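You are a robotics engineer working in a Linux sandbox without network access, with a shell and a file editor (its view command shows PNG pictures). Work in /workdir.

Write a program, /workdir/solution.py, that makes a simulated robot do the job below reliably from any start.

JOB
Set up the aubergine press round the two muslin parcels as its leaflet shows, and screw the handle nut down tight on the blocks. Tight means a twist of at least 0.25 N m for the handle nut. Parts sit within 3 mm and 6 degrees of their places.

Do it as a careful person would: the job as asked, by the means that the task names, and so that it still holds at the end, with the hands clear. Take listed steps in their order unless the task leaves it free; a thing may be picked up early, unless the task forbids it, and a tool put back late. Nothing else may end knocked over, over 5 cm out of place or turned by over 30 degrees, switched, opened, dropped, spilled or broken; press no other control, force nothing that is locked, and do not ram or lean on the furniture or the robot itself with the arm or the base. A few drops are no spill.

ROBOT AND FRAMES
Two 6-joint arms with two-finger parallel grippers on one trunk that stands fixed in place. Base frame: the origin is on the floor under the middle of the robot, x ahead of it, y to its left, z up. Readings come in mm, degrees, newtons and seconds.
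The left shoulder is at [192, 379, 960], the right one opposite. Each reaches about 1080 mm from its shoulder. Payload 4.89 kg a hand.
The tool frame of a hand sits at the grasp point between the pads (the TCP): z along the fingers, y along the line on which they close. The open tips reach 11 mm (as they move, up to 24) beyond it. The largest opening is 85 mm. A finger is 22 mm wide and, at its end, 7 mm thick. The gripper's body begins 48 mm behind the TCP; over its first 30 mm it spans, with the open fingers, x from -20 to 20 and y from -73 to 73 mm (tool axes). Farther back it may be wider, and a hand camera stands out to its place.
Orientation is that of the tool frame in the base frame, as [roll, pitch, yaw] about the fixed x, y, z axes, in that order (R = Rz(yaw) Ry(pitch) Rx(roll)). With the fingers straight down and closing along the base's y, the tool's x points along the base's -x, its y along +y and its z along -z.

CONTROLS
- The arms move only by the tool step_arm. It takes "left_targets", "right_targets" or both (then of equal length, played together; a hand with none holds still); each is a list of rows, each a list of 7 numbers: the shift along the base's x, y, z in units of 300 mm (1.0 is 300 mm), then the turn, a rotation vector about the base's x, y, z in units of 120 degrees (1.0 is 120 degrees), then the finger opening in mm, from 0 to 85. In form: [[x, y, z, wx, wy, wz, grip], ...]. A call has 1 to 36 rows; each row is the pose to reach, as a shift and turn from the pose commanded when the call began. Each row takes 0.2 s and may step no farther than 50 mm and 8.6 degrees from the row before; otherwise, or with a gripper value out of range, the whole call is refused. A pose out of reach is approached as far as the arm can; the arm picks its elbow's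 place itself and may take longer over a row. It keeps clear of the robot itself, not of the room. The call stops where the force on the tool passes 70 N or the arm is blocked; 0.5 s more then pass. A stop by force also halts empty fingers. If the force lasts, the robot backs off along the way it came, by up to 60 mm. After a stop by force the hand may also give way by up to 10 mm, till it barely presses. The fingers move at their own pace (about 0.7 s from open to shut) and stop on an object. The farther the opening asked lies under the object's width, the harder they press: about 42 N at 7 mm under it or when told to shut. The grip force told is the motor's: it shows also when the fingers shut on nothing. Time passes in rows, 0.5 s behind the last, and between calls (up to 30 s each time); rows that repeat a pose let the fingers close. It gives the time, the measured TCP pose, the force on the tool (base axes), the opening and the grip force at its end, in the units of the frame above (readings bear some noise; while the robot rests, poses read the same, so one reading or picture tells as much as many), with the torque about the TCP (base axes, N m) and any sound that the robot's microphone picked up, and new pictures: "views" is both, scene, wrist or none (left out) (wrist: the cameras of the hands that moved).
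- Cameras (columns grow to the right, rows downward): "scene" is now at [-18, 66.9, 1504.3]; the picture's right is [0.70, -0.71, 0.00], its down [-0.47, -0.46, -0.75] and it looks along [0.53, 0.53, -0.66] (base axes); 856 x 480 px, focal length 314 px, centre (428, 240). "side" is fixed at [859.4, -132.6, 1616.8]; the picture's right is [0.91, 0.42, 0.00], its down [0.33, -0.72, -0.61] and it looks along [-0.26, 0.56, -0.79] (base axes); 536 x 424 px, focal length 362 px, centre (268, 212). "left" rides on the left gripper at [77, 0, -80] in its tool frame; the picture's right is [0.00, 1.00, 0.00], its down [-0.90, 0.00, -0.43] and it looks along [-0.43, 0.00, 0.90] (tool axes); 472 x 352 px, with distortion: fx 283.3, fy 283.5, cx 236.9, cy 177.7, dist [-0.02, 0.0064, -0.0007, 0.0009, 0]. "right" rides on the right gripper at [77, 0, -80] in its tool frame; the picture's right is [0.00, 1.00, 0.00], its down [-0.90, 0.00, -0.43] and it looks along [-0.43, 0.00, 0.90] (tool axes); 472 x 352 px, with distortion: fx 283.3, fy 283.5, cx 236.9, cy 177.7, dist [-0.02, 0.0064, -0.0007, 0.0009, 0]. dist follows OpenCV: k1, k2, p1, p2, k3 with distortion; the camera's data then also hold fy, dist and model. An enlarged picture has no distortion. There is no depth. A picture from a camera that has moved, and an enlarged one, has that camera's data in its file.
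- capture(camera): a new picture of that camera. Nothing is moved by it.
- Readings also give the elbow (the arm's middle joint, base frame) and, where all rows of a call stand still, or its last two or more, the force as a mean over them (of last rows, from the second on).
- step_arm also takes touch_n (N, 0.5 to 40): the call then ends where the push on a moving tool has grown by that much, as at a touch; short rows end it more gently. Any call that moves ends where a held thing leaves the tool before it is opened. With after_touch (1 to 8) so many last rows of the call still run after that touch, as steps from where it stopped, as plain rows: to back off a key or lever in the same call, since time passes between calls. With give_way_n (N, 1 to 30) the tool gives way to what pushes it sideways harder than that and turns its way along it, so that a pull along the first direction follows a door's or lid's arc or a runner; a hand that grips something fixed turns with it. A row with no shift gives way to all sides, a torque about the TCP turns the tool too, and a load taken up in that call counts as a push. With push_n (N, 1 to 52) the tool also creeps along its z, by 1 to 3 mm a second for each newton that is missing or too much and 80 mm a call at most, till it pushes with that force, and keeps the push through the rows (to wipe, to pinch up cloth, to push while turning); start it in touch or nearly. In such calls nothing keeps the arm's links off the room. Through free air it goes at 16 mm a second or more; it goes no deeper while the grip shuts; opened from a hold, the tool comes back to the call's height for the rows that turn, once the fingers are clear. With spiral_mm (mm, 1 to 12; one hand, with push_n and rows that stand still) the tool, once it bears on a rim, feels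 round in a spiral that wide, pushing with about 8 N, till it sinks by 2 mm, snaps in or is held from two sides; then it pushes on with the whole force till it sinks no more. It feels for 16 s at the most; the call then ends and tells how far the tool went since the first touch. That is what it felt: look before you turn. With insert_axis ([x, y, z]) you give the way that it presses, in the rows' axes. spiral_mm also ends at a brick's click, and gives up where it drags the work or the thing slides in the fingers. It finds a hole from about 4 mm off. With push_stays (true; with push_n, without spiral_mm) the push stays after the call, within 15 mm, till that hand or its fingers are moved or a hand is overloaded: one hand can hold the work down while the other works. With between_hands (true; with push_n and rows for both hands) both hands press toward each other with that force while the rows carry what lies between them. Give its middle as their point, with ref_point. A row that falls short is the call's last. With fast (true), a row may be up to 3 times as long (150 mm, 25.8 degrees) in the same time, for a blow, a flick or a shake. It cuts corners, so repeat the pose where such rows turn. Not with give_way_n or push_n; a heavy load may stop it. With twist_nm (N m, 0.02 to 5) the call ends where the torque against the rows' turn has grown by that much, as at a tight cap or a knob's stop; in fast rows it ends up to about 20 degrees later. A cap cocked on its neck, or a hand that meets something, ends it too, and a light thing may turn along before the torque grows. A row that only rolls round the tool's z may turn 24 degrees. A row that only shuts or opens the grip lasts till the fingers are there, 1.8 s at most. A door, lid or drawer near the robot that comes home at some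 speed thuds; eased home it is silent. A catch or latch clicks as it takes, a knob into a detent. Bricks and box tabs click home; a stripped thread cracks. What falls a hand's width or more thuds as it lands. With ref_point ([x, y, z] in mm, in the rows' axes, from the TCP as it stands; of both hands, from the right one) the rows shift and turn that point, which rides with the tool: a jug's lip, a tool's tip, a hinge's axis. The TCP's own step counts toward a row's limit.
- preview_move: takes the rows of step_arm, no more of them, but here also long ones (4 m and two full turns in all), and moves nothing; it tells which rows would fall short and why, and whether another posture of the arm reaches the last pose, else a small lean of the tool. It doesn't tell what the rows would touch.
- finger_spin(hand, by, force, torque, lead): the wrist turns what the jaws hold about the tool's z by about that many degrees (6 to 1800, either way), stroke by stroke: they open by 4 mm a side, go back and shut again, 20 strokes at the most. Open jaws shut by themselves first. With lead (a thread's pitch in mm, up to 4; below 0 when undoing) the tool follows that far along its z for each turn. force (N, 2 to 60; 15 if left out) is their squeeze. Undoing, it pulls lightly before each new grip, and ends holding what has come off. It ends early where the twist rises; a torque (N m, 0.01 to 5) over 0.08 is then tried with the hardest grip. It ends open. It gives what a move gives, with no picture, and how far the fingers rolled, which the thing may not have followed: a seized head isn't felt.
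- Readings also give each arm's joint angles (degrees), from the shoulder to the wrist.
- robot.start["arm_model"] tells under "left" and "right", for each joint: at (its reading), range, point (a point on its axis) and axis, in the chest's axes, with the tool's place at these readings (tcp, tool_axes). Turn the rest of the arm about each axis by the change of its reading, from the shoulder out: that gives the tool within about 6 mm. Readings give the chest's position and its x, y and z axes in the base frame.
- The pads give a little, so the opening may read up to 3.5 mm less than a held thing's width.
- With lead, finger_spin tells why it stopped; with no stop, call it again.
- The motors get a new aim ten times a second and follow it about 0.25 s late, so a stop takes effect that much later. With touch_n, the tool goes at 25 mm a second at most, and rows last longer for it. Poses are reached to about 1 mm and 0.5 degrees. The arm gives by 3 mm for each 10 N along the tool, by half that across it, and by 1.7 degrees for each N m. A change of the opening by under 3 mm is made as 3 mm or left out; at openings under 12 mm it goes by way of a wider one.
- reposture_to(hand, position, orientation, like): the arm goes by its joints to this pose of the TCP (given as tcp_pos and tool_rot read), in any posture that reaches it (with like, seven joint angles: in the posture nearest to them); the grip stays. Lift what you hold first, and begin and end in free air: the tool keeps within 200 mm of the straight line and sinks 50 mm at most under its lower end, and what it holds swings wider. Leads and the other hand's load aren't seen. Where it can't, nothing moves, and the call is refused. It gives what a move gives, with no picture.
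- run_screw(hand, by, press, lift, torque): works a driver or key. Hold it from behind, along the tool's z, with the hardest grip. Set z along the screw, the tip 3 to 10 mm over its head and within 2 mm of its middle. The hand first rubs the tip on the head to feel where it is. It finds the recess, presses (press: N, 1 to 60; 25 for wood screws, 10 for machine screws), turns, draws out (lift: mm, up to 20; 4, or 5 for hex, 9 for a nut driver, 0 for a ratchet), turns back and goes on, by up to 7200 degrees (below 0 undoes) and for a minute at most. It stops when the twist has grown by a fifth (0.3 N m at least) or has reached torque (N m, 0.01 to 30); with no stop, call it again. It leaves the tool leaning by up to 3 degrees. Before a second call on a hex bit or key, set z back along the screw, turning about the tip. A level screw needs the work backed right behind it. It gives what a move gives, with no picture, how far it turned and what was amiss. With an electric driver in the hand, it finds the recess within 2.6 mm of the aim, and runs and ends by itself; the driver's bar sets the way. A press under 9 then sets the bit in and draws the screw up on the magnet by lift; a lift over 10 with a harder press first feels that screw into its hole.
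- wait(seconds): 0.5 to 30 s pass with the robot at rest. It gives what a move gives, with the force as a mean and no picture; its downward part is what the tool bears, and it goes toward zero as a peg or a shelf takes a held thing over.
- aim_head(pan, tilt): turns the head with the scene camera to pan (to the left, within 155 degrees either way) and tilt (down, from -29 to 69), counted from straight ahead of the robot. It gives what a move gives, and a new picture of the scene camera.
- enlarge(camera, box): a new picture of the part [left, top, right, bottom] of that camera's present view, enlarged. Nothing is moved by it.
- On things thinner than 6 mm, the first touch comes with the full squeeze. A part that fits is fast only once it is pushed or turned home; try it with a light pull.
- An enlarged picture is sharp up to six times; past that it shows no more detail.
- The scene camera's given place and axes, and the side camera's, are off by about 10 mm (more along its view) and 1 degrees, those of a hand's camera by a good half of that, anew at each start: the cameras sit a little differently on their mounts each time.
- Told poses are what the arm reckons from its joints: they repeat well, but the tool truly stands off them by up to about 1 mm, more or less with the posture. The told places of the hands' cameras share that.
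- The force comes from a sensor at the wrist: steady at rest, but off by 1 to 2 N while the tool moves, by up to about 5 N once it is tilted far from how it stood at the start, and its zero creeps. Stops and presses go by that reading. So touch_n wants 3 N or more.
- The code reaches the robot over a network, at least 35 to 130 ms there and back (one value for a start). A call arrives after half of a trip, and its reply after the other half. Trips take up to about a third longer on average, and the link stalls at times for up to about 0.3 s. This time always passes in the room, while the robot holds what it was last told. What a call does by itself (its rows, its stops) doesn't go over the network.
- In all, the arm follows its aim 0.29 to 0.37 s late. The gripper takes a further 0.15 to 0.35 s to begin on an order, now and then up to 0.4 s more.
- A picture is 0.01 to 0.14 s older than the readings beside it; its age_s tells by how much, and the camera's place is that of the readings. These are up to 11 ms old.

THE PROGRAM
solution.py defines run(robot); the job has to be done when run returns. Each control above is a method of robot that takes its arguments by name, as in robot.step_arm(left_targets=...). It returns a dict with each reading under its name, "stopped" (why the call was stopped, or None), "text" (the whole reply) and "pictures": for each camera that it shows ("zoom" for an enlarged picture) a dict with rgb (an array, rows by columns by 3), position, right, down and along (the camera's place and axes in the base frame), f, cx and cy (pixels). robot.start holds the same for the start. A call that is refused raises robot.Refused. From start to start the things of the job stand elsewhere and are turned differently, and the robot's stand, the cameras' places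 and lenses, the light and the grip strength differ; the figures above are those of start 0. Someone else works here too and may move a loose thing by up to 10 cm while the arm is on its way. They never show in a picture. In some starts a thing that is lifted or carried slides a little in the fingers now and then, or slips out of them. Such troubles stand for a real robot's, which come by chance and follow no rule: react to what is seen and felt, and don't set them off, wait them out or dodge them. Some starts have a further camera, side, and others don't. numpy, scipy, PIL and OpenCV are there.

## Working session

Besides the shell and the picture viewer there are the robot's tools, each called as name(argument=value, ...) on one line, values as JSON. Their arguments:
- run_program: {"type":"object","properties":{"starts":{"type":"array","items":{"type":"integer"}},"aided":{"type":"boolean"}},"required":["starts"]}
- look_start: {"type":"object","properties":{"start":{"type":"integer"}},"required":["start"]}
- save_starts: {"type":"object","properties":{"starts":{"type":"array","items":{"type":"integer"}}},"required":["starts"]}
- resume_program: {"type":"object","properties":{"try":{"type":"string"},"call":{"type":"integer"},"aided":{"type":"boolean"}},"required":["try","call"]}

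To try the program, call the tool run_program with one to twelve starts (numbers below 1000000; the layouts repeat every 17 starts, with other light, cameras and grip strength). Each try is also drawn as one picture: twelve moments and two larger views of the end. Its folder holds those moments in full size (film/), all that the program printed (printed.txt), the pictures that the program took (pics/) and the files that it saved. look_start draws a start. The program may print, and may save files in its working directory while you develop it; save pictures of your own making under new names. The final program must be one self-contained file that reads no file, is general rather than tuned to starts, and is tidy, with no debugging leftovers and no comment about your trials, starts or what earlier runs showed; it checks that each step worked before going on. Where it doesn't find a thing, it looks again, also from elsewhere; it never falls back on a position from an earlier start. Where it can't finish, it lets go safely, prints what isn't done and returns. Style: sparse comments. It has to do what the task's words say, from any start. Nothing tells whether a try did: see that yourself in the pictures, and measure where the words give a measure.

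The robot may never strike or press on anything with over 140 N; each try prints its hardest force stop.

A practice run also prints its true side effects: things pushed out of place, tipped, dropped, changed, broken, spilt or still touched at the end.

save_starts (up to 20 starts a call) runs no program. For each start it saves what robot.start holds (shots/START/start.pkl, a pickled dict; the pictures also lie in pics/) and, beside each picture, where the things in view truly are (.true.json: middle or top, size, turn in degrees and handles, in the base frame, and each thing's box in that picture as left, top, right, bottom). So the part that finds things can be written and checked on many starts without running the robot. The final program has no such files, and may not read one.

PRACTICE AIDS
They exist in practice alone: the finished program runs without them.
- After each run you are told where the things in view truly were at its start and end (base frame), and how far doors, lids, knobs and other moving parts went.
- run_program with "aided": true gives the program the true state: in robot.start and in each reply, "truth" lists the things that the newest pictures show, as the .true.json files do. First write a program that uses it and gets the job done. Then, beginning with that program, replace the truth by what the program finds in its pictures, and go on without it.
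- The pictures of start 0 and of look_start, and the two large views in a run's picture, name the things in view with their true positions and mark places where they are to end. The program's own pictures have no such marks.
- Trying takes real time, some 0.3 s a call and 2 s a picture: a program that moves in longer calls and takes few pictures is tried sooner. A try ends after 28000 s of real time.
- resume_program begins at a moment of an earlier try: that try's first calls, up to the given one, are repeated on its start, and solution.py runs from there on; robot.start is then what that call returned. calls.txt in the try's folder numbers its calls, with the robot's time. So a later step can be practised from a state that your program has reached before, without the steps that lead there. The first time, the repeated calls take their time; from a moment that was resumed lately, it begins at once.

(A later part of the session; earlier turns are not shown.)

```bash
cd /workdir; cat src/e_grasps.py
```

```text
# ---------------------------------------------------------------- parts and grasps

Grasp = namedtuple("Grasp", "pose width cost")
Plan = namedtuple("Plan", "cost arm body start grasp opening goal")
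Step = namedtuple("Step", "shape places")
Entry = namedtuple("Entry", "outward hover straight drop sag")
Part = namedtuple("Part", "count sure entry grasps clamps rests flips")


def pinches(tips, yaw, tilt, width, cost=0.0):
    """Both ways round to have the fingertips at a point of a part, closing along its y turned by yaw."""
    pose = shift(*tips) @ turn(z=yaw) @ turn(y=tilt) @ DOWN @ shift(z=-tip_reach(width))
    return [Grasp(pose @ turn(z=roll), width, cost + abs(tilt) / 10) for roll in (0, 180)]


def grasps_for(shape):
    """A positive tilt leans the hand toward the x that goes with the closing direction."""
    grasps = []
    for side in (-1, 1):
        if shape is STAVE:
            for tilt in (0, 10, 20, 30, 38)[side < 0:]:
                slant = side * np.radians(tilt)
                grasps += pinches((-17 * np.tan(slant), 0, 76.5 + 6 * np.sin(abs(slant))), 0, side * tilt, 12)
                grasps += pinches((-13 * np.tan(slant), 0, 84), 0, side * tilt, 12, 3)
            for height, tilt in product((72, 50), (45, 60)):
                grasps += pinches((-3 * side, 0, height), 0, side * tilt, 12, 3)
            for tilt in (0, 15)[side < 0:]:
                grasps += pinches((0, -side * tilt / 5, 76), 90, side * tilt, 32, 4)
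            for height, tilt in product((76, 62, 45), (30, 40, 50, 60)):
                back = 11 * np.cos(np.radians(tilt)) - 5
                grasps += pinches((0, side * back, height), 90, side * tilt, 32, 4 + abs(height - 62) / 20)
        elif shape is PARCEL:
            for offset, tilt in ((19, 12), (18, 20), (16, 30)):
                grasps += pinches((side * offset, 25, 25), 0, side * tilt, 34.5)
                grasps += pinches((side * (offset + 1), 25, 37), 0, side * tilt, 34.5, 3)
            for tilt in (35, 45, 55):
                grasps += pinches((0, 21 if side < 0 else 8.6 + 11 * np.cos(np.radians(tilt)), 19), 90, side * tilt, 81.3, 9)
        elif shape is HOOP:
            for yaw in range(0, 180, 15):
                grasps += pinches(apply(turn(z=yaw), (0, side * 59, 11)), yaw, 0, 16)
            for yaw, tilt in product(range(0, 180, 30), (-40, -20, 20, 40)):
                grasps += pinches(apply(turn(z=yaw), (0, side * 59, 9 + abs(tilt) / 10)), yaw, tilt, 17, 3)
        elif shape is BOARD:
            for tilt in (0, 7, 14)[side < 0:]:
                grasps += pinches((0, 24.6, 22.5 + tilt / 10), 90, side * tilt, 12.4, tilt / 5)
            for tilt in (0, 15, 30):
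                grasps += pinches((side * 17, 24.6, 13 + tilt / 6), 0, side * tilt, 12, 5)
        elif shape is BLOCK:
            for tilt in (0, 10, -10, 20, -20):
                grasps += pinches((side * 4, 0, 14), 0, tilt, 72)
            for tilt in (35, 45, 55):
                grasps += pinches((side, 0, 13), 0, side * tilt, 72)
            for tilt in (0, 12, 24, -12, 45):
                grasps += pinches((0, side * 21, 14), 90, side * tilt, 20, 2)
        elif shape is PAN:
            for yaw in range(0, 180, 20):
                grasps += pinches(apply(turn(z=yaw), (-7 * side, 0, 127)), yaw, side * 45, 12)
        else:
            for tilt in (0, 8, 20)[side < 0:]:
                grasps += pinches((0, 0, 13 + tilt / 5), 0, side * tilt, 29.5, tilt / 4)
    return grasps


def clamps_for(shape):
    """Where a fallen part can be pinched from any side: a point, the closing direction and the width there."""
    x, y, z = np.eye(3)
    spokes = np.c_[arc(1, 12), np.zeros(12)]
    if shape is STAVE:
        return [(h * z, axis, width) for h in (0, 14, 32, 50, 68, 86, 100) for axis, width in ((x, 32), (y, 12))]
    if shape is PARCEL:
        return [((a, 24, 26), z, 51.5) for a in (-20, 0, 20)] + [((a, 25.4, 16), y, 34.5) for a in (-10, 0, 10)]
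    if shape is HOOP:
        return [clamp for out in spokes for clamp in
                ((65.5 * out + 5 * z, out, 3), (59 * out + 14 * z, out, 16), (64 * out + 9.5 * z, z, 19))]
    if shape is BOARD:
        return [((0, 26.6, 4.7), y, 38), ((0, 24.6, 17), x, 64), ((0, 24.6, 13), z, 26)] + [
            clamp for side in (-1, 1) for clamp in (((17 * side, 24.6, 17), y, 12), ((31 * side, 24.6, 13), z, 26))]
    if shape is BLOCK:
        return [(12 * z, y, 72)] + [((0, a, 12), axis, width) for a in (-24, 0, 24) for axis, width in ((x, 20), (z, 24))]
    return [(1.5 * z, out, 56) for out in spokes[:6]] + [(20 * z, y, 29.5)] + [
        ((side * a, 0, 26), (0, *out[:2]), width) for out in spokes[:6] for side in (-1, 1) for a, width in ((28, 10), (48, 15))]


def part(shape, count, sure, entry, falls=(), flip=None):
    """What the job needs to know of a kind of part: falls turn it onto its other sides, flip onto itself."""
    centred = shift(*-shape.middle)
    rests = [raised(fall @ centred, -Body(shape, fall @ centred).heights[0]) for fall in falls]
    flips = [] if flip is None else [inv(centred) @ flip @ centred]
    return shape, Part(count, sure, Entry(*entry), grasps_for(shape), clamps_for(shape),
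                       [np.eye(4), *rests], [np.eye(4), *flips])


KIT = dict([part(PARCEL, 2, 0.42, (25, 46, 36, 0, 6)),
            part(STAVE, 8, 0.3, (12, 52, 44, 0, 9), (turn(x=90), turn(y=90)), turn(y=180)),
            part(HOOP, 1, 0.36, (0, 58, 54, 5, 3)),
            part(BOARD, 2, 0.3, (8, 50, 44, 0, 5)),
            part(BLOCK, 2, 0.45, (8, 34, 28, 0, 2.4), (turn(y=90),), turn(y=180)),
            part(NUT, 1, 0.22, (0, 44, 38, 0, 6)),
            part(PAN, 1, 1, (0, 0, 0, 0, 0))])
ROUND = (HOOP, NUT)
NUT_START, NUT_SEAT = 134.6, 123.5
HUB_GRASP = min(KIT[NUT].grasps, key=lambda grasp: grasp.cost)
RELEASE, PASS_BACK = 5.5, 75


def leaflet_steps():
    """Each step's shape with its equally good places in the pan's frame."""
    def turns(pose, step):
        return [pose @ turn(z=yaw) for yaw in range(0, 360, step)]
    steps = [Step(PARCEL, [turn(z=yaw) @ shift(0, 1.6, PLATFORM)]) for yaw in (0, 180)]
    steps += [Step(STAVE, turns(turn(z=yaw) @ at(SLOT_RADIUS, 0, SLOT_FLOOR, 90), 180)) for yaw in range(0, 360, 45)]
    steps += [Step(HOOP, turns(shift(z=96.5), 15))]
    steps += [Step(BOARD, [at(0, 0, 77.5, yaw)]) for yaw in (0, 180)]
    steps += [Step(BLOCK, turns(shift(x, 0, 99.5), 180)) for x in (-SEAT_OFFSET, SEAT_OFFSET)]
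    return steps + [Step(NUT, turns(shift(z=NUT_START), 15))]


STEPS = leaflet_steps()


def misfit(body, goals):
    """How far a body's middle is off the nearest of the goals, and by what angle."""
    errors = [(body.middle - apply(goal, body.shape.middle), norm(untwist(inv(goal) @ body.pose)[3:])) for goal in goals]
    offset, angle = min(errors, key=lambda error: error[1])
    return offset, lean(body.pose) if body.shape in ROUND else angle


def disorder(body, goals):
    """Over 1 where a part sits too far off its place, or nearly so."""
    offset, angle = misfit(body, goals)
    return max(norm(offset[:2]) / 2.6, abs(offset[2]) / 3, angle / 5)


def strain(arm, pose, rise):
    """A cost for a pose near the arm's limits; infinite if it, or the pose above it, is out of reach."""
    low = pose[2, 2] < -0.45 and arm.posture(pose, 16.0)
    high = low and arm.posture(raised(pose, rise), 16.0)
    if not high:
        return np.inf
    return max(0, 40 - min(low.bend, high.bend)) / 8 + max(0, abs(low.roll) - 110) / 40


def strains(arms, shape, poses):
    """The cost of holding a part at each pose, by each arm, with each grasp."""
    return np.array([[[strain(arm, pose @ grasp.pose, 60) + grasp.cost / 2 for grasp in KIT[shape].grasps]
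                      for arm in arms] for pose in poses])


def twins(body):
    return [body.pose @ flip for flip in KIT[body.shape].flips]


def upright(body):
    return max(pose[2, 2] for pose in twins(body)) > 0.98


def patch(pose):
    """A name for the place of a tool's fingertips."""
    return tuple(apply(pose, (0, 0, 20)) // 25)


def penalty(shunned, pose):
    """The cost of a grasp at a place where others have failed."""
    failures = shunned[patch(pose)]
    return 1.5 * failures if failures < 3 else np.inf


def bite(body, pose, width):
    """How much of a part lies between a tool's pads."""
    points = [(x, 0, tip_reach(width) - z) for x in range(-10, 11, 2) for z in range(30)]
    return (body.distance(apply(pose, points)) < 0).sum()


def best_plan(arms, body, goals, obstacles, shunned):
    """The cheapest way for one arm to take a part and set it at one of the goals, or None."""
    starts, grasps, best = twins(body), KIT[body.shape].grasps, None

    @lru_cache(maxsize=None)
    def taking(start, arm, k):
        pose, width = starts[start] @ grasps[k].pose, grasps[k].width
        for play in (16, 12, 7, 4) if arm.clearance(pose, obstacles, width, 1.0) > 0 else ():
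            opening = min(85, width + play)
            room = arm.clearance(pose, obstacles, opening, 6.0)
            if room > min(2, play - 3.5):
                return room + play, opening
        return -np.inf, None

    costs = strains(arms, body.shape, starts)[:, None] + strains(arms, body.shape, goals)
    for index in np.argsort(costs, axis=None):
        start, goal, arm, k = np.unravel_index(index, costs.shape)
        cost, arm, grasp = costs.flat[index], arms[arm], grasps[k]
        if cost >= (best.cost if best else np.inf):
            break
        room, opening = taking(start, arm, k)
        cost += (22 - room) / 4 + shunned[arm, id(grasp)] + penalty(shunned, starts[start] @ grasp.pose)
        if cost < (best.cost if best else np.inf):
            room = arm.clearance(goals[goal] @ grasp.pose, obstacles, min(85, grasp.width + RELEASE - 1), 6.0)
            if room >= 0 and (best is None or cost + (6 - room) / 4 < best.cost):
                best = Plan(cost + (6 - room) / 4, arm, body, starts[start], grasp, opening, goals[goal])
    return best


def relay_plan(arms, body, stops, goals, obstacles, shunned):
    """A plan that stands a part at one of the stops so that it can go on to a goal from there, or None."""
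    if not stops or not best_plan(arms, body, twins(body), obstacles, shunned):
        return None
    costs = strains(arms, body.shape, stops)
    there, onward = (strains(arms, body.shape, poses).min(0) + costs for poses in (twins(body), goals))
    costs = there.min((1, 2)) + onward.min((1, 2))
    found = []
    for k in np.argsort(costs)[:80]:
        if costs[k] >= min([cost for cost, _ in found], default=np.inf) - 1:
            break
        first = best_plan(arms, body, [stops[k]], obstacles, shunned)
        second = first and best_plan(arms, Body(body.shape, stops[k]), goals, obstacles, Counter())
        if second:
            found.append((first.cost + second.cost, first))
    return min(found, key=lambda option: option[0])[1] if found else None


def way_up(pose):
    """The steepest way out between a tool's pads, for a rise of one mm."""
    closing = pose[:3, 1]
    return (UP - closing[2] * closing) / (1 - closing[2] ** 2)


def rescues(arms, body, obstacles, shunned):
    """Plans without a goal that take a fallen part from any side, the cheapest first."""
    options = []
    for (point, axis, width), tilt, depth in product(KIT[body.shape].clamps, range(-54, 55, 18), (12, 6, 1, -1.5, -3)):
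        closing = body.pose[:3, :3] @ axis
        pose = (at(*apply(body.pose, point), heading(closing) - 90) @ turn(x=np.degrees(np.arcsin(np.clip(closing[2], -1, 1))))
                @ turn(y=tilt) @ DOWN @ shift(z=depth - tip_reach(width)))
        if abs(closing[2]) < 0.75 and bite(body, pose, width) >= 12:
            cost = lean(pose) / 25 - depth / 4 + norm(point - body.shape.middle) / 15 + penalty(shunned, pose)
            options += [(cost + strain(arm, rolled, 60), arm, rolled, width) for arm in arms for rolled in (pose, pose @ turn(z=180))]
    for cost, arm, pose, width in sorted((option for option in options if option[0] < np.inf), key=lambda option: option[0]):
        way = [shift(*way_up(pose) * height) @ pose for height in (0, 10, 22, 45)]
        for opening in (width + 15, width + 7) if arm.clearance(pose, obstacles, width, 2.0) > 1 else ():
            if all(arm.clearance(stage, [body, *obstacles], opening, 3.0) > 2 for stage in way):
                yield Plan(cost, arm, body, body.pose, Grasp(inv(body.pose) @ pose, width, 0), opening, None)
                break


def slides(body, obstacles):
    """The level moves that a part is free to make: in any direction, and along a tray's racks up to its rim."""
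    def free(move):
        moved = Body(body.shape, shift(*move) @ body.pose)
        return all(moved.gap(other, 6) > least for other, least in limits)

    limits = [(other, min(body.gap(other), 0 if other.shape in TRAYS else 6) - 1.5) for other in obstacles]
    ways = [*arc(1, 16), *(side * other.pose[:2, 0] for other in obstacles if other.shape is TRAYS[0] for side in (-1, 1))]
    for way in ways:
        run = next((length - 2 for length in range(2, 162, 2) if not free(way * length)), 160)
        yield from (way * length for length in {45, 90, run} if 3 < length <= min(run, 158))


def drags(arms, body, moves, obstacles):
    """For each move in turn, arms and poses that have the shut fingertips on a part's top; the best first."""
    def top(point):
        column = point + np.outer(np.arange(110), UP)
        return column[np.flatnonzero(body.distance(column) < 0).max()]

    core = apply(body.pose, body.shape.core)
    tops = [top(core[np.argmin(norm(core[:, :2] - spot, axis=1))])
            for spot in body.middle[:2] + np.vstack([(0, 0), arc(0.55 * body.shape.radius, 6)])]
    hands = []
    for yaw, tilt, roll in product(range(0, 360, 20), (5, 20, 32, 44, 55), range(0, 360, 90)):
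        attitude = turn(z=yaw) @ turn(y=tilt) @ turn(z=roll) @ DOWN
        corners = apply(attitude, gripper(0).corners)
        hands.append(shift(*-corners[corners[:, 2] < corners[:, 2].min() + 0.1].mean(0)) @ attitude)
    touches = [(arm, shift(*point) @ hand, point - body.middle) for arm, point, hand in product(arms, tops, hands)]
    touches = [(strain(arm, pose, 40) + lean(pose) / 20, arm, pose, lever) for arm, pose, lever in touches]
    touches = [touch for touch in touches if touch[0] < np.inf and touch[1].clearance(touch[2], obstacles, 0, 3.0) > 2]
    for move in moves:
        way = np.r_[move, 0] / norm(move)
        for _, arm, pose, _ in sorted(touches, key=lambda t: t[0] + abs(np.cross(way, t[3])[2]) / 8 - way @ t[3] / 20):
            if all(arm.clearance(shift(*move * share) @ pose, obstacles, 0, 3.0) > 2 for share in (1, 0.66, 0.33)):
                yield arm, pose, move


def can_pass(shape, giving, taking):
    """Whether a part can go from one grasp to another, with each hand coming and going along its fingers."""
    part = Body(shape, np.eye(4))
    return -0.55 < giving.pose[:3, 2] @ taking.pose[:3, 2] < 0.5 and all(
        Body(gripper(round(min(85, moving.width + play))), moving.pose @ shift(z=-back)).gap(other, 6.0) > room
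        for back in (0, 15, 35) for moving, still, play in ((taking, giving, 13), (giving, taking, 8))
        for other, room in ((Body(gripper(round(still.width)), still.pose), 4), (part, 1.5)))


def meeting(shape, hands, spots, obstacles):
    """A part's pose at one of the spots at which both arms reach it with their grasps, or None."""
    left, right = (grasp.pose[:3, 2] for arm, grasp in sorted(hands, key=lambda hand: -hand[0].side))
    across, up = (right - left) / norm(right - left), -(left + right) / norm(left + right)
    attitude = np.eye(4)
    attitude[:3, :3] = np.cross(across, up), across, up
    poses = [at(*spot, yaw) @ attitude @ shift(*-shape.middle) for spot in spots for yaw in (0, 25, -25)]
    costs = [sum(strain(arm, pose @ grasp.pose, 0) for arm, grasp in hands) + pose[2, 3] / 100 for pose in poses]
    for k in np.argsort(costs)[:np.isfinite(costs).sum()]:
        if min(map(Body(shape, poses[k]).gap, obstacles)) > 29 and all(
                arm.clearance(poses[k] @ grasp.pose @ shift(z=-back), obstacles, grasp.width) > 20
                for arm, grasp in hands for back in (0, PASS_BACK)):
            return poses[k]
    return None


def passing_plans(arms, body, stops, spots, obstacles, shunned):
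    """One arm's plan to take a fallen part and the other's to take it over and stand it up, or None."""
    shape, grasps = body.shape, KIT[body.shape].grasps
    if len(arms) < 2 or not stops:
        return None
    costs = strains(arms, shape, stops)
    for first in islice(rescues(arms, body, obstacles, shunned), 80):
        other = 1 - arms.index(first.arm)
        for k in np.argsort(costs[:, other].min(0)):
            taker, grasp = arms[other], grasps[k]
            firm = not (shape is BOARD and grasp.pose[0, 1] ** 2 > 0.5)
            if firm and costs[:, other, k].min() < 6 and can_pass(shape, first.grasp, grasp):
                opening = min(85, grasp.width + 13)
                goal = next((stops[j] for j in np.argsort(costs[:, other, k]) if costs[j, other, k] < 6
                             and taker.clearance(stops[j] @ grasp.pose, obstacles, opening, 6.0) > 2), None)
                pose = None if goal is None else meeting(shape, [(first.arm, first.grasp), (taker, grasp)], spots, obstacles)
                if pose is not None:
                    return first, Plan(0, taker, body, pose, grasp, opening, goal)
    return None
```

```bash
cd /workdir; sed -n 1,440p src/f_job.py
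```

```text
# ---------------------------------------------------------------- the bench

class Bench:
    """Knows where things are, and looks for them."""

    def __init__(self, robot):
        self.robot = robot
        self.arms = [Arm(robot, name) for name in HANDS]
        self.pan = self.frame = None
        self.fixtures, self.trays, self.loose, self.built = [], {}, [], {}
        self.views, self.homes, self.refuted, self.vain_searches = [], [], [], 0

    def things(self, *without):
        return [body for body in (self.pan, *self.loose, *self.built.values()) if body and body not in without]

    def obstacles(self, *without):
        return [*self.things(*without), *self.fixtures, *self.trays.values()]

    def missing(self, shape):
        return KIT[shape].count - sum(body.shape is shape for body in self.things())

    def in_press(self, body):
        return body.heights[0] > TRAY + 3 and norm((body.middle - self.pan.middle)[:2]) < 90

    @property
    def ready(self):
        return [arm for arm in self.arms if arm.calibrated]

    def parking(self, arm):
        """A pose near an arm's shoulder, as far from the pan as the room allows."""
        places = [shift(*arm.shoulder[:2]) @ turn(z=bearing) @ shift(470, 0, 1080) @ DOWN for bearing in range(-25, 26, 5)]
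        places = [place for place in places if arm.clearance(place, self.fixtures, 85) > 25] or places
        pan = np.zeros(3) if self.pan is None else self.pan.middle
        return max(places, key=lambda p: arm.side * np.cross(pan - arm.shoulder, p[:3, 3] - arm.shoulder)[2])

    def park(self, arm):
        place, other = self.parking(arm), self.arms[arm is self.arms[0]]
        if norm((place - arm.pose)[:3, 3]) > 60:
            arm.travel(place, self.obstacles() + other.bulk)
        other.neighbour = [Body(PARKED_ARM, arm.pose)]

    def employ(self, arm):
        for other in self.arms:
            if other is not arm:
                self.park(other)

    def head_views(self):
        yield View(self.robot.start["pictures"]["scene"])
        for arm in self.arms:
            self.park(arm)
        for pan in (0, 40, -40):
            yield View(self.robot.aim_head(pan=pan, tilt=40)["pictures"]["scene"])
        if "side" in self.robot.start["pictures"]:
            yield View(self.robot.capture(camera="side")["pictures"]["side"])

    def find_press(self, first=0):
        for view in islice(self.head_views(), first, None):
            centre = spot_pan(view, (750, 0), 750)
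            table = None if centre is None else spot_table(view, centre)
            if table is not None:
                self.pan, self.frame = Body(PAN, at(*centre, TABLE)), table
                # Till the leaflet is measured, the arms keep out of all the room that it might take.
                self.fixtures = [Body(ROOM, table)] + [Body(LEAFLET, table @ shift(x, 185)) for x in (-60, 60)]
                return
        raise Trouble("the pan on its table isn't in sight")

    def calibrate(self, arm):
        """Finds the hand camera's mount and the pan from six views of it."""
        poses = []
        for distance, *aim in ((250, 0, 0), (330, 10, 22), (330, 10, -22), (250, 0, 0), (380, -14, 0), (300, 14, 0)):
            options = arm.viewpoints(self.pan.pose[:3, 3] + 25 * UP, distance, self.obstacles(), aim)
            options = [p for p in options if (p @ CAMERA)[2, 2] < -0.72]
            if options:
                poses.append(max(options, key=lambda p: -0.01 * lean(p) + min(
                    [2.0] + [norm(p[:3, :3] - q[:3, :3]) for q in poses])))
        if len(poses) < 5:
            return
        self.employ(arm)
        sightings = []
        for pose in 3 * sorted(poses, key=lambda p: arm.posture(p).roll):
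            arm.travel(pose, self.obstacles(), opening=85)
            view = arm.look(apply(self.pan.pose, prism(arc(115), 0, 30)))
            pan = sight_pan(view, self.pan.pose[:2, 3])
            if pan is None:
                centre = spot_pan(arm.look(), self.pan.pose[:2, 3], 250)
                self.pan.pose = self.pan.pose if centre is None else at(*centre, TABLE)
                continue
            self.pan.pose = at(*pan.pose[:2, 3], TABLE)
            sightings = [*sightings, (view, pan)][-len(poses):]
            result = solve_mount(sightings) if len(sightings) == len(poses) else None
            if result is not None:
                (arm.mount, self.pan.pose), arm.cast, arm.calibrated = result, table_colour(sightings), True
                log("cal", arm.name, untwist(arm.mount), self.pan)
                return

    def views_of(self, spot, points=None):
        """Three views of a spot on the table from different sides, enlarged to the points if there are any."""
        target, views = np.r_[spot[:2], TABLE + 50], []
        arm = min(self.ready, key=lambda a: norm(a.shoulder - target))
        self.employ(arm)
        options = arm.viewpoints(target, 400, self.obstacles(), (8, 0)) or arm.viewpoints(target, 520, self.obstacles(), (8, 0))
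        outward = np.sign(apply(inv(self.frame), target)[0]) or 1
        for x, y in ((-95, -160), (105, -90), (5, 80))[:len(options)]:
            eye, now = target + self.frame[:3, :3] @ (outward * x, y, 0), arm.posture(arm.pose, 5)
            costs = [norm((p @ CAMERA)[:2, 3] - eye[:2]) + 0.4 * abs(arm.posture(p).roll - (now.roll if now else 0))
                     for p in options]
            arm.travel(options.pop(np.argmin(costs)), self.obstacles(), opening=85)
            views.append(arm.look(points))
        if points is None:
            self.views = (self.views + views)[-9:]
        return views

    def on_table(self, body, views):
        x, y, _ = apply(inv(self.frame), body.middle)
        showing = sum(view.shows(body.middle[None], self.fixtures)[0] for view in views)
        return abs(x) < HALF_WIDTH and y > -FRONT - 15 and showing > 1 and min(map(body.gap, self.fixtures)) > -10

    def resting(self, views, spot, shapes, fallen):
        """Candidates for the missing parts of these shapes that rest level round a spot."""
        for shape in filter(self.missing, shapes):
            for rest in KIT[shape].rests[:None if fallen else 1]:
                for body in search(shape, views, spot, 280, rest=rest, count=KIT[shape].count + 3):
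                    if self.on_table(body, views):
                        fit(body, views, on_level(body, height=3), windows=(3, 2, 1.5))
                        merit = likeness(body, views) / KIT[shape].sure
                        settle(body, views, self.things())
                        yield merit, body

    def borne(self, body):
        """Whether the table or other things lie under a body on all sides of its middle."""
        points = apply(body.pose, body.shape.points)
        touching = (points[:, 2] < TRAY + 14) | np.any([other.distance(points) < 8 for other in self.obstacles()], axis=0)
        return ((points[touching] - body.middle)[:, :2] @ arc(1, 8).T > -6).any(0).all()

    def slanted(self, views, spot, half):
        """Candidates for the missing parts that lie anyhow round a spot."""
        for shape in filter(self.missing, KIT):
            for body in tumble(shape, views, spot, half, self.obstacles()):
                fit(body, views, anyhow(body), self.things(), (3, 2, 1.5))
                if self.on_table(body, views) and self.borne(body):
                    yield likeness(body, views, self.things()) / max(KIT[shape].sure, 0.36), body

    def examine(self, body):
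        """Measures a candidate from close by, at whatever slant it lies; None if it isn't there."""
        views, others = self.views_of(body.middle, body.middle + prism(arc(body.shape.radius + 12), 0, 0)), self.things()
        if len(views) < 2:
            return None
        tries = [Body(body.shape, body.pose), *tumble(body.shape, views, body.middle, 80, self.obstacles())]
        sure, seen = best_fit([other for other in tries if norm(other.middle - body.middle) < 45], views, anyhow, others)
        held, level = best_fit([Body(body.shape, body.pose)], views, lambda b: on_level(b, height=1), others)
        log("examine", body, held, seen, sure, likeness(seen, views, others), view=views[0], bodies=[seen])
        seen = level if held > sure - 0.04 else seen
        sure = np.median([support(seen, [view], others) for view in views])
        return seen if sure > 0.6 and likeness(seen, views, others) > KIT[body.shape].sure else None

    def adopt(self, candidates, checked=False):
        """Takes the best candidates for loose parts; if checked, only after a close look."""
        misses = 0
        for merit, body in sorted(candidates, key=lambda candidate: -candidate[0]):
            doubted = sum(norm(body.middle - spot) < 30 for spot in self.refuted) > 1
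            if merit > 1 and self.missing(body.shape) and body.overlap(self.things()) < 0.25 and not doubted:
                seen = self.examine(body) if checked else body
                if seen is not None and seen.overlap(self.things()) < 0.25:
                    self.loose.append(seen)
                    log("found", seen, merit)
                else:
                    self.refuted.append(body.middle)
                    misses += 1
                    if misses == 2:
                        return

    def survey(self):
        spots = apply(self.frame, [(-265, 25, 0), (265, 25, 0)])
        sights = [self.views_of(spot) for spot in spots]
        leaflet = spot_leaflet(self.views, self.frame) if self.views else None
        log("leaflet", None if leaflet is None else untwist(inv(self.frame) @ leaflet)[[0, 1, 5]])
        if leaflet is not None:
            self.fixtures[1:] = [Body(LEAFLET, leaflet)]
        self.find_trays(self.views)
        for spot, views, shapes in zip(spots, sights, ((STAVE, HOOP), (PARCEL, BOARD, BLOCK, NUT))):
            for fallen in (False, True) if views else ():
                self.adopt(self.resting(views, spot, shapes, fallen))
        self.homes = [Body(body.shape, body.pose) for body in self.loose if body.shape is not STAVE and lean(body.pose) < 5]

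    def find_trays(self, views):
        for shape, x in zip(TRAYS, (-265, 265)):
            near = self.trays[shape].pose if shape in self.trays else self.frame @ shift(x, 25)
            showing = [view for view in views if view.frames(apply(near, shape.edges[:, :3])).mean() > 0.65]
            tray = spot_tray(shape, showing, near, self.things()) if len(showing) > 1 else None
            if tray is not None:
                log("tray", untwist(inv(near) @ tray.pose)[[0, 1, 5]], support(tray, showing, self.things()))
                self.trays[shape] = tray

    def look_round(self, spot):
        """Looks afresh at everything round a spot."""
        views = self.views_of(spot)
        if not views:
            return
        self.find_trays(views)
        if norm((self.pan.middle - spot)[:2]) < 180:
            self.find_pan(views)
            self.review()
        for body in [body for body in self.loose if not self.in_press(body)]:
            corners = apply(body.pose, body.shape.corners)
            showing = [v for v in views if v.frames(corners).all() and v.shows(corners, self.obstacles(body)).mean() > 0.6]
            if norm((body.middle - spot)[:2]) < 230 and len(showing) > 1 and support(body, showing, self.things(body)) < 0.4:
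                self.loose.remove(body)
                log("gone", body)
        self.adopt(self.resting(views, spot, KIT, True), checked=True)
        self.adopt(self.slanted(views, spot, 210), checked=True)

    def seek(self, near):
        """Searches the table, from near a spot outward, until no part is missing."""
        spots = apply(self.frame, [(-265, 25, 0), (265, 25, 0), (0, -40, 0), (-330, 200, 0), (330, 200, 0),
                                   (-450, -40, 0), (450, -40, 0)])
        for spot in sorted(spots, key=lambda spot: norm((spot - near)[:2])):
            if any(map(self.missing, KIT)) and self.vain_searches < 2:
                self.look_round(spot)
        self.vain_searches += any(map(self.missing, KIT))

    def find_pan(self, views):
        def merit(pan):
            built = [Body(b.shape, pan.pose @ inv(self.pan.pose) @ b.pose) for b in self.built.values()]
            fit(pan, views, on_level(pan), built, (3, 2, 1.5, 1))
            spout = np.mean([is_red(v, apply(pan.pose, box(-6, 6, -99, -92, 22, 23))) for v in views])
            return support(pan, views, built) + 0.1 * spout
        guesses = [self.pan, *search(PAN, views, self.pan.middle, 150, TABLE, count=2)]
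        pans = [Body(PAN, guess.pose @ turn(z=yaw)) for guess in guesses for yaw in range(0, 360, 45)]
        best, pan = max(((merit(pan), pan) for pan in pans), key=lambda option: option[0])
        log("find_pan", pan, best, view=views[0], bodies=[pan])
        if best > 0.45:
            self.move_press(pan.pose)

    def move_press(self, pose):
        for body in list(filter(self.in_press, self.things(self.pan))):
            body.pose = pose @ inv(self.pan.pose) @ body.pose
        self.pan.pose = pose

    def measure_pan(self, views, held=()):
        """Measures the pan's place anew; False if too little of it shows there."""
        others = [*filter(self.in_press, self.things(self.pan)), *held]
        tries = [Body(PAN, shift(*offset) @ self.pan.pose) for offset in [(0, 0), *arc(3.5, 6)]]
        sure, pan = best_fit(tries, views, lambda body: on_level(body, 2, 1), others, (2, 1.5, 1, 0.8), 0.25)
        log("pan", untwist(inv(self.pan.pose) @ pan.pose)[[0, 1, 5]], sure, view=views[0], bodies=[pan] + others)
        if sure < 0.45:
            return False
        self.move_press(pan.pose)
        return True

    def check_press(self, view, held=()):
        """Makes sure of the press's place; where little of the pan shows, the parts in it vouch for it."""
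        if not self.measure_pan([view], held):
            if sum(support(body, [view], [*self.things(body), *held]) > 0.6 for body in self.built.values()) < 2:
                raise Lost(self.pan)

    def places(self, k):
        return [self.pan.pose @ place for place in STEPS[k].places]

    def sight_in_press(self, shape, views):
        """Forgets the parts of a shape in the press, and gives those that the views show there.

        While a part is missing it may hide others, so those already set are kept.
        """
        doubted = self.loose if any(map(self.missing, KIT)) else self.things()
        known = [body for body in doubted if body.shape is shape and self.in_press(body)]
        self.built = {k: body for k, body in self.built.items() if body not in known}
        self.loose = [body for body in self.loose if body not in known]
        places = [self.places(k)[0] for k, step in enumerate(STEPS) if step.shape is shape]
        tries = [Body(shape, pose) for pose in places + [body.pose for body in known]]
        tries += search(shape, views, self.pan.middle, 110, places[0][2, 3], count=KIT[shape].count + 1)
        ranked, found = [], []
        for body in tries:
            others = self.things() + [other for other in known if other.gap(body) > -1]
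            fit(body, views, on_level(body, height=1, tilt=1), others, (3, 2, 1.5, 1))
            merit, expected = likeness(body, views, others), any(norm(body.middle - other.middle) < 4 for other in known)
            if merit > 0.22 and expected or merit > 0.36 and support(body, views, others) > 0.55:
                ranked.append((merit, body))
        for merit, body in sorted(ranked, key=lambda option: -option[0]):
            if all(body.gap(other) > -1 for other in found + self.things() if other.shape is shape):
                log("  in press", body, merit, *misfit(body, [min((p for k, s in enumerate(STEPS) if s.shape is shape for p in self.places(k)), key=lambda p: norm(p - body.pose))]))
                found.append(body)
        return found[:self.missing(shape)]

    def review(self):
        """Works out afresh which of the topmost parts sit in their places; those that sit wrong count as loose."""
        views = self.views_of(self.pan.middle, apply(self.pan.pose, prism(arc(95), 0, 150)))
        first = min(k for k in range(len(STEPS) + 1) if k not in self.built)
        if len(views) < 2 or first == len(STEPS):
            return
        self.measure_pan(views)
        shape, found = STEPS[first].shape, self.sight_in_press(STEPS[first].shape, views)
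        if first and not found:
            shape, found = STEPS[first - 1].shape, self.sight_in_press(STEPS[first - 1].shape, views)
        self.loose += found
        for body, k in product(found, [k for k, step in enumerate(STEPS) if step.shape is shape]):
            error = disorder(body, self.places(k))
            if error < 1 or error < 1.5 and not best_plan(self.ready, body, self.places(k), self.obstacles(body), Counter()):
                self.loose.remove(body)
                self.built[k] = body
        log("review", len(self.built), len(self.loose), view=views[0], bodies=found)
        self.adopt(self.slanted(views, self.pan.middle, 120), checked=True)

    def bare(self, points, views):
        """How much of the table under the points the views show bare."""
        table, other = bare_table(points * (1, 1, 0) + TABLE * UP, views, self.things())
        return table.sum() / max(table.sum() + other.sum(), 1)

    def press_moves(self):
        """Shifts that take the press to a free place on the bare table."""
        views, moves = self.views_of(self.pan.middle), []
        others = [body for body in self.loose + self.fixtures if not self.in_press(body)]
        for x, y in product(range(-60, 61, 15), range(-150, 81, 10)) if views else ():
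            move = shift(*self.frame[:3, :3] @ (x, y, 0))
            pan = Body(PAN, move @ self.pan.pose)
            if (apply(inv(self.frame), pan.middle)[1] > 110 - FRONT and min(map(pan.gap, others)) > 8
                    and self.bare(apply(pan.pose, prism(arc(98), 0, 0)), views) > 0.93):
                moves.append(move)
        return moves

    def open_places(self, shape, reach):
        """Places with so much room round them: on the bare table near the pan, or where a part of this kind stood."""
        patch, spots = np.vstack([prism(arc(r, 10), TABLE, TABLE) for r in (reach / 2, reach)]), []
        grid = ground(self.pan.middle, 240, 20, TABLE + 10).reshape(-1, 3)
        room = np.min([body.distance(grid) for body in self.obstacles()], axis=0)
        for spot in sorted(grid[room > reach + 15, :2], key=lambda p: norm(p - self.pan.middle[:2]) + 0.3 * norm(p)):
            table, other = bare_table(patch + np.r_[spot, 0], self.views, self.things())
            if (table > 0).all() and other.sum() < 0.08 * table.sum() and all(norm(spot - s) > 45 for s in spots):
                spots.append(spot)
        homes = [(*home.middle[:2], home.heights[0]) for home in self.homes if home.shape is shape]
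        return [(*spot, TABLE) for spot in spots[:10]] + homes

    def stops(self, shape, *without):
        """Poses in which a part can stand upright for a while."""
        places = self.open_places(shape, norm((shape.corners - shape.middle)[:, :2], axis=1).max() + 12)
        poses = [at(*place, yaw) @ shift(*-shape.middle[:2]) for place in places for yaw in range(0, 360, 30)]
        return [pose for pose in poses if min(map(Body(shape, pose).gap, self.obstacles(*without))) > 4]


# ---------------------------------------------------------------- the job

TWIST_AIM, TWIST_ENOUGH = 0.46, 0.36


class Job(Bench):
    def __init__(self, robot):
        super().__init__(robot)
        self.surveyed = self.tight = False
        self.doubts, self.shunned = [], Counter()

    def goals(self, k):
        """The poses of step k's part.

        A parcel's leave a finger's room beside the other parcel, a block's run through the boards' seats.
        """
        shape, places = STEPS[k]
        if shape is PARCEL and 1 - k in self.built:
            inward = (inv(self.places(1 - k)[0]) @ self.built[1 - k].pose)[1, 3]
            places = [places[0] @ shift(y=np.clip(-inward, 0, 0.8))]
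        if shape is BLOCK:
            seats = [apply(inv(self.pan.pose) @ board.pose, [(x, 24.6, 0) for x in (-SEAT_OFFSET, SEAT_OFFSET)])
                     for board in self.built.values() if board.shape is BOARD]
            a, b = (pair[abs(pair[:, 0] - places[0][0, 3]).argmin()] for pair in seats)
            places = [at((a[0] + b[0]) / 2, 0, places[0][2, 3], heading(a - b) + yaw) for yaw in (-90, 90)]
        return [raised(self.pan.pose @ place, KIT[shape].entry.drop) for place in places]

    def options(self, k):
        """The parts for step k with their direct plans: fallen ones first, then those that leave the easiest ones."""
        shape, goals = STEPS[k].shape, self.goals(k)
        bodies = [body for body in self.loose if body.shape is shape]
        later = [j for j, step in enumerate(STEPS) if step.shape is shape and j != k and j not in self.built]
        taking = [strains(self.ready, shape, twins(body)).min(0) for body in bodies]
        setting = [strains(self.ready, shape, self.goals(j)).min(0) for j in later]
        costs = np.array([[min((a + b).min(), 10) for b in setting] for a in taking]).reshape(len(bodies), len(later))
        options = []
        for i, body in enumerate(bodies):
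            rest = np.delete(costs, i, 0)
            plan = best_plan(self.ready, body, goals, self.hindrances(body), self.shunned)
            cost = rest[linear_sum_assignment(rest)].sum() + (plan.cost if plan else 14)
            options.append(((upright(body), cost), body, plan))
        return [option[1:] for option in sorted(options, key=lambda option: option[0])]

    def hindrances(self, body):
        """What the hand must keep clear of with this part; the hoop is let go just above the staves."""
        return self.obstacles(body, *(other for other in self.built.values() if body.shape is HOOP and other.shape is STAVE))

    def set_part(self, k):
        """Sets step k's part, or brings one to where it can be set from."""
        shape = STEPS[k].shape
        if all(body.shape is not shape for body in self.loose):
            self.seek(self.pan.middle)
        options = self.options(k)
        for body, direct in options:
            plan = direct or relay_plan(self.ready, body, self.stops(shape, body), self.goals(k), self.hindrances(body), self.shunned)
            if plan is not None:
                log("plan", k, plan.body, plan.arm.name, lean(plan.grasp.pose), plan.grasp.width, plan.opening, plan.cost, "direct" if direct else "RELAY %s" % plan.goal[:2, 3])
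                self.shunned[plan.arm, id(plan.grasp)] += 1
                self.take(plan)
                return self.put(plan.arm, k, plan.goal) if direct else self.set_down(plan.arm, plan.goal)
            if not upright(body) and self.rescue(body):
                return
        self.doubts.append(self.pan.middle)
        if not any(self.rescue(body) for body, _ in options if upright(body)):
            self.shunned.clear()
            raise Trouble(f"no {shape.name} can be brought to its place", options[0][0].middle if options else None)

    def rescue(self, body):
        """Gets a fallen part upright, or at least into the open; False if there is no way."""
        others = self.obstacles(body)
        spots = apply(self.frame, list(product(range(-240, 241, 80), (-110, -30), (120, 200))))
        first, second = passing_plans(self.ready, body, self.stops(body.shape, body), spots, others, self.shunned) or (
            next(rescues(self.ready, body, others, self.shunned), None), None)
        if first is None:
            return body.heights[0] < TRAY + 10 and (self.draw_out(body) or self.make_room(body))
        log("rescue", body, body.pose[2, 2], first.arm.name, lean(body.pose @ first.grasp.pose), first.grasp.width, first.opening, *([] if second is None else ["PASS", second.start[:3, 3], lean(second.start @ second.grasp.pose), second.grasp.width, second.goal[:3, 3]]))
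        self.take(first)
        if second is None:
            self.put_aside(first.arm)
        else:
            self.pass_on(first.arm, second)
        return True

    def pass_on(self, giver, plan):
        """Hands the held part to the other arm, which stands it on the table."""
        taker, grasp = plan.arm, plan.grasp
        giver.travel(plan.start @ inv(giver.load.pose), self.obstacles())
        taker.travel(giver.held.pose @ grasp.pose @ shift(z=-PASS_BACK), self.obstacles() + giver.bulk, plan.opening)
        self.check_hold(giver, giver.look(self.around_load(giver)))
        grip = giver.held.pose @ grasp.pose
        taker.move(grip @ shift(z=-PASS_BACK), grip, length=5, touch_n=6)
        arrived = norm((taker.pose - grip)[:3, 3]) < 4
        if arrived:
            taker.grip(grasp.width - 8)
        log("pass", untwist(inv(grip) @ taker.pose), taker.width, taker.force, taker.stopped, view=taker.look(), bodies=[giver.held])
        passed = arrived and taker.gripping and abs(taker.width + 0.5 - grasp.width) < 3
        if passed:
            taker.load, taker.slid, giver.load = Body(giver.load.shape, inv(taker.pose) @ giver.held.pose), 0.0, None
        idle = giver if passed else taker
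        idle.grip(giver.width + 8 if passed else plan.opening)
```

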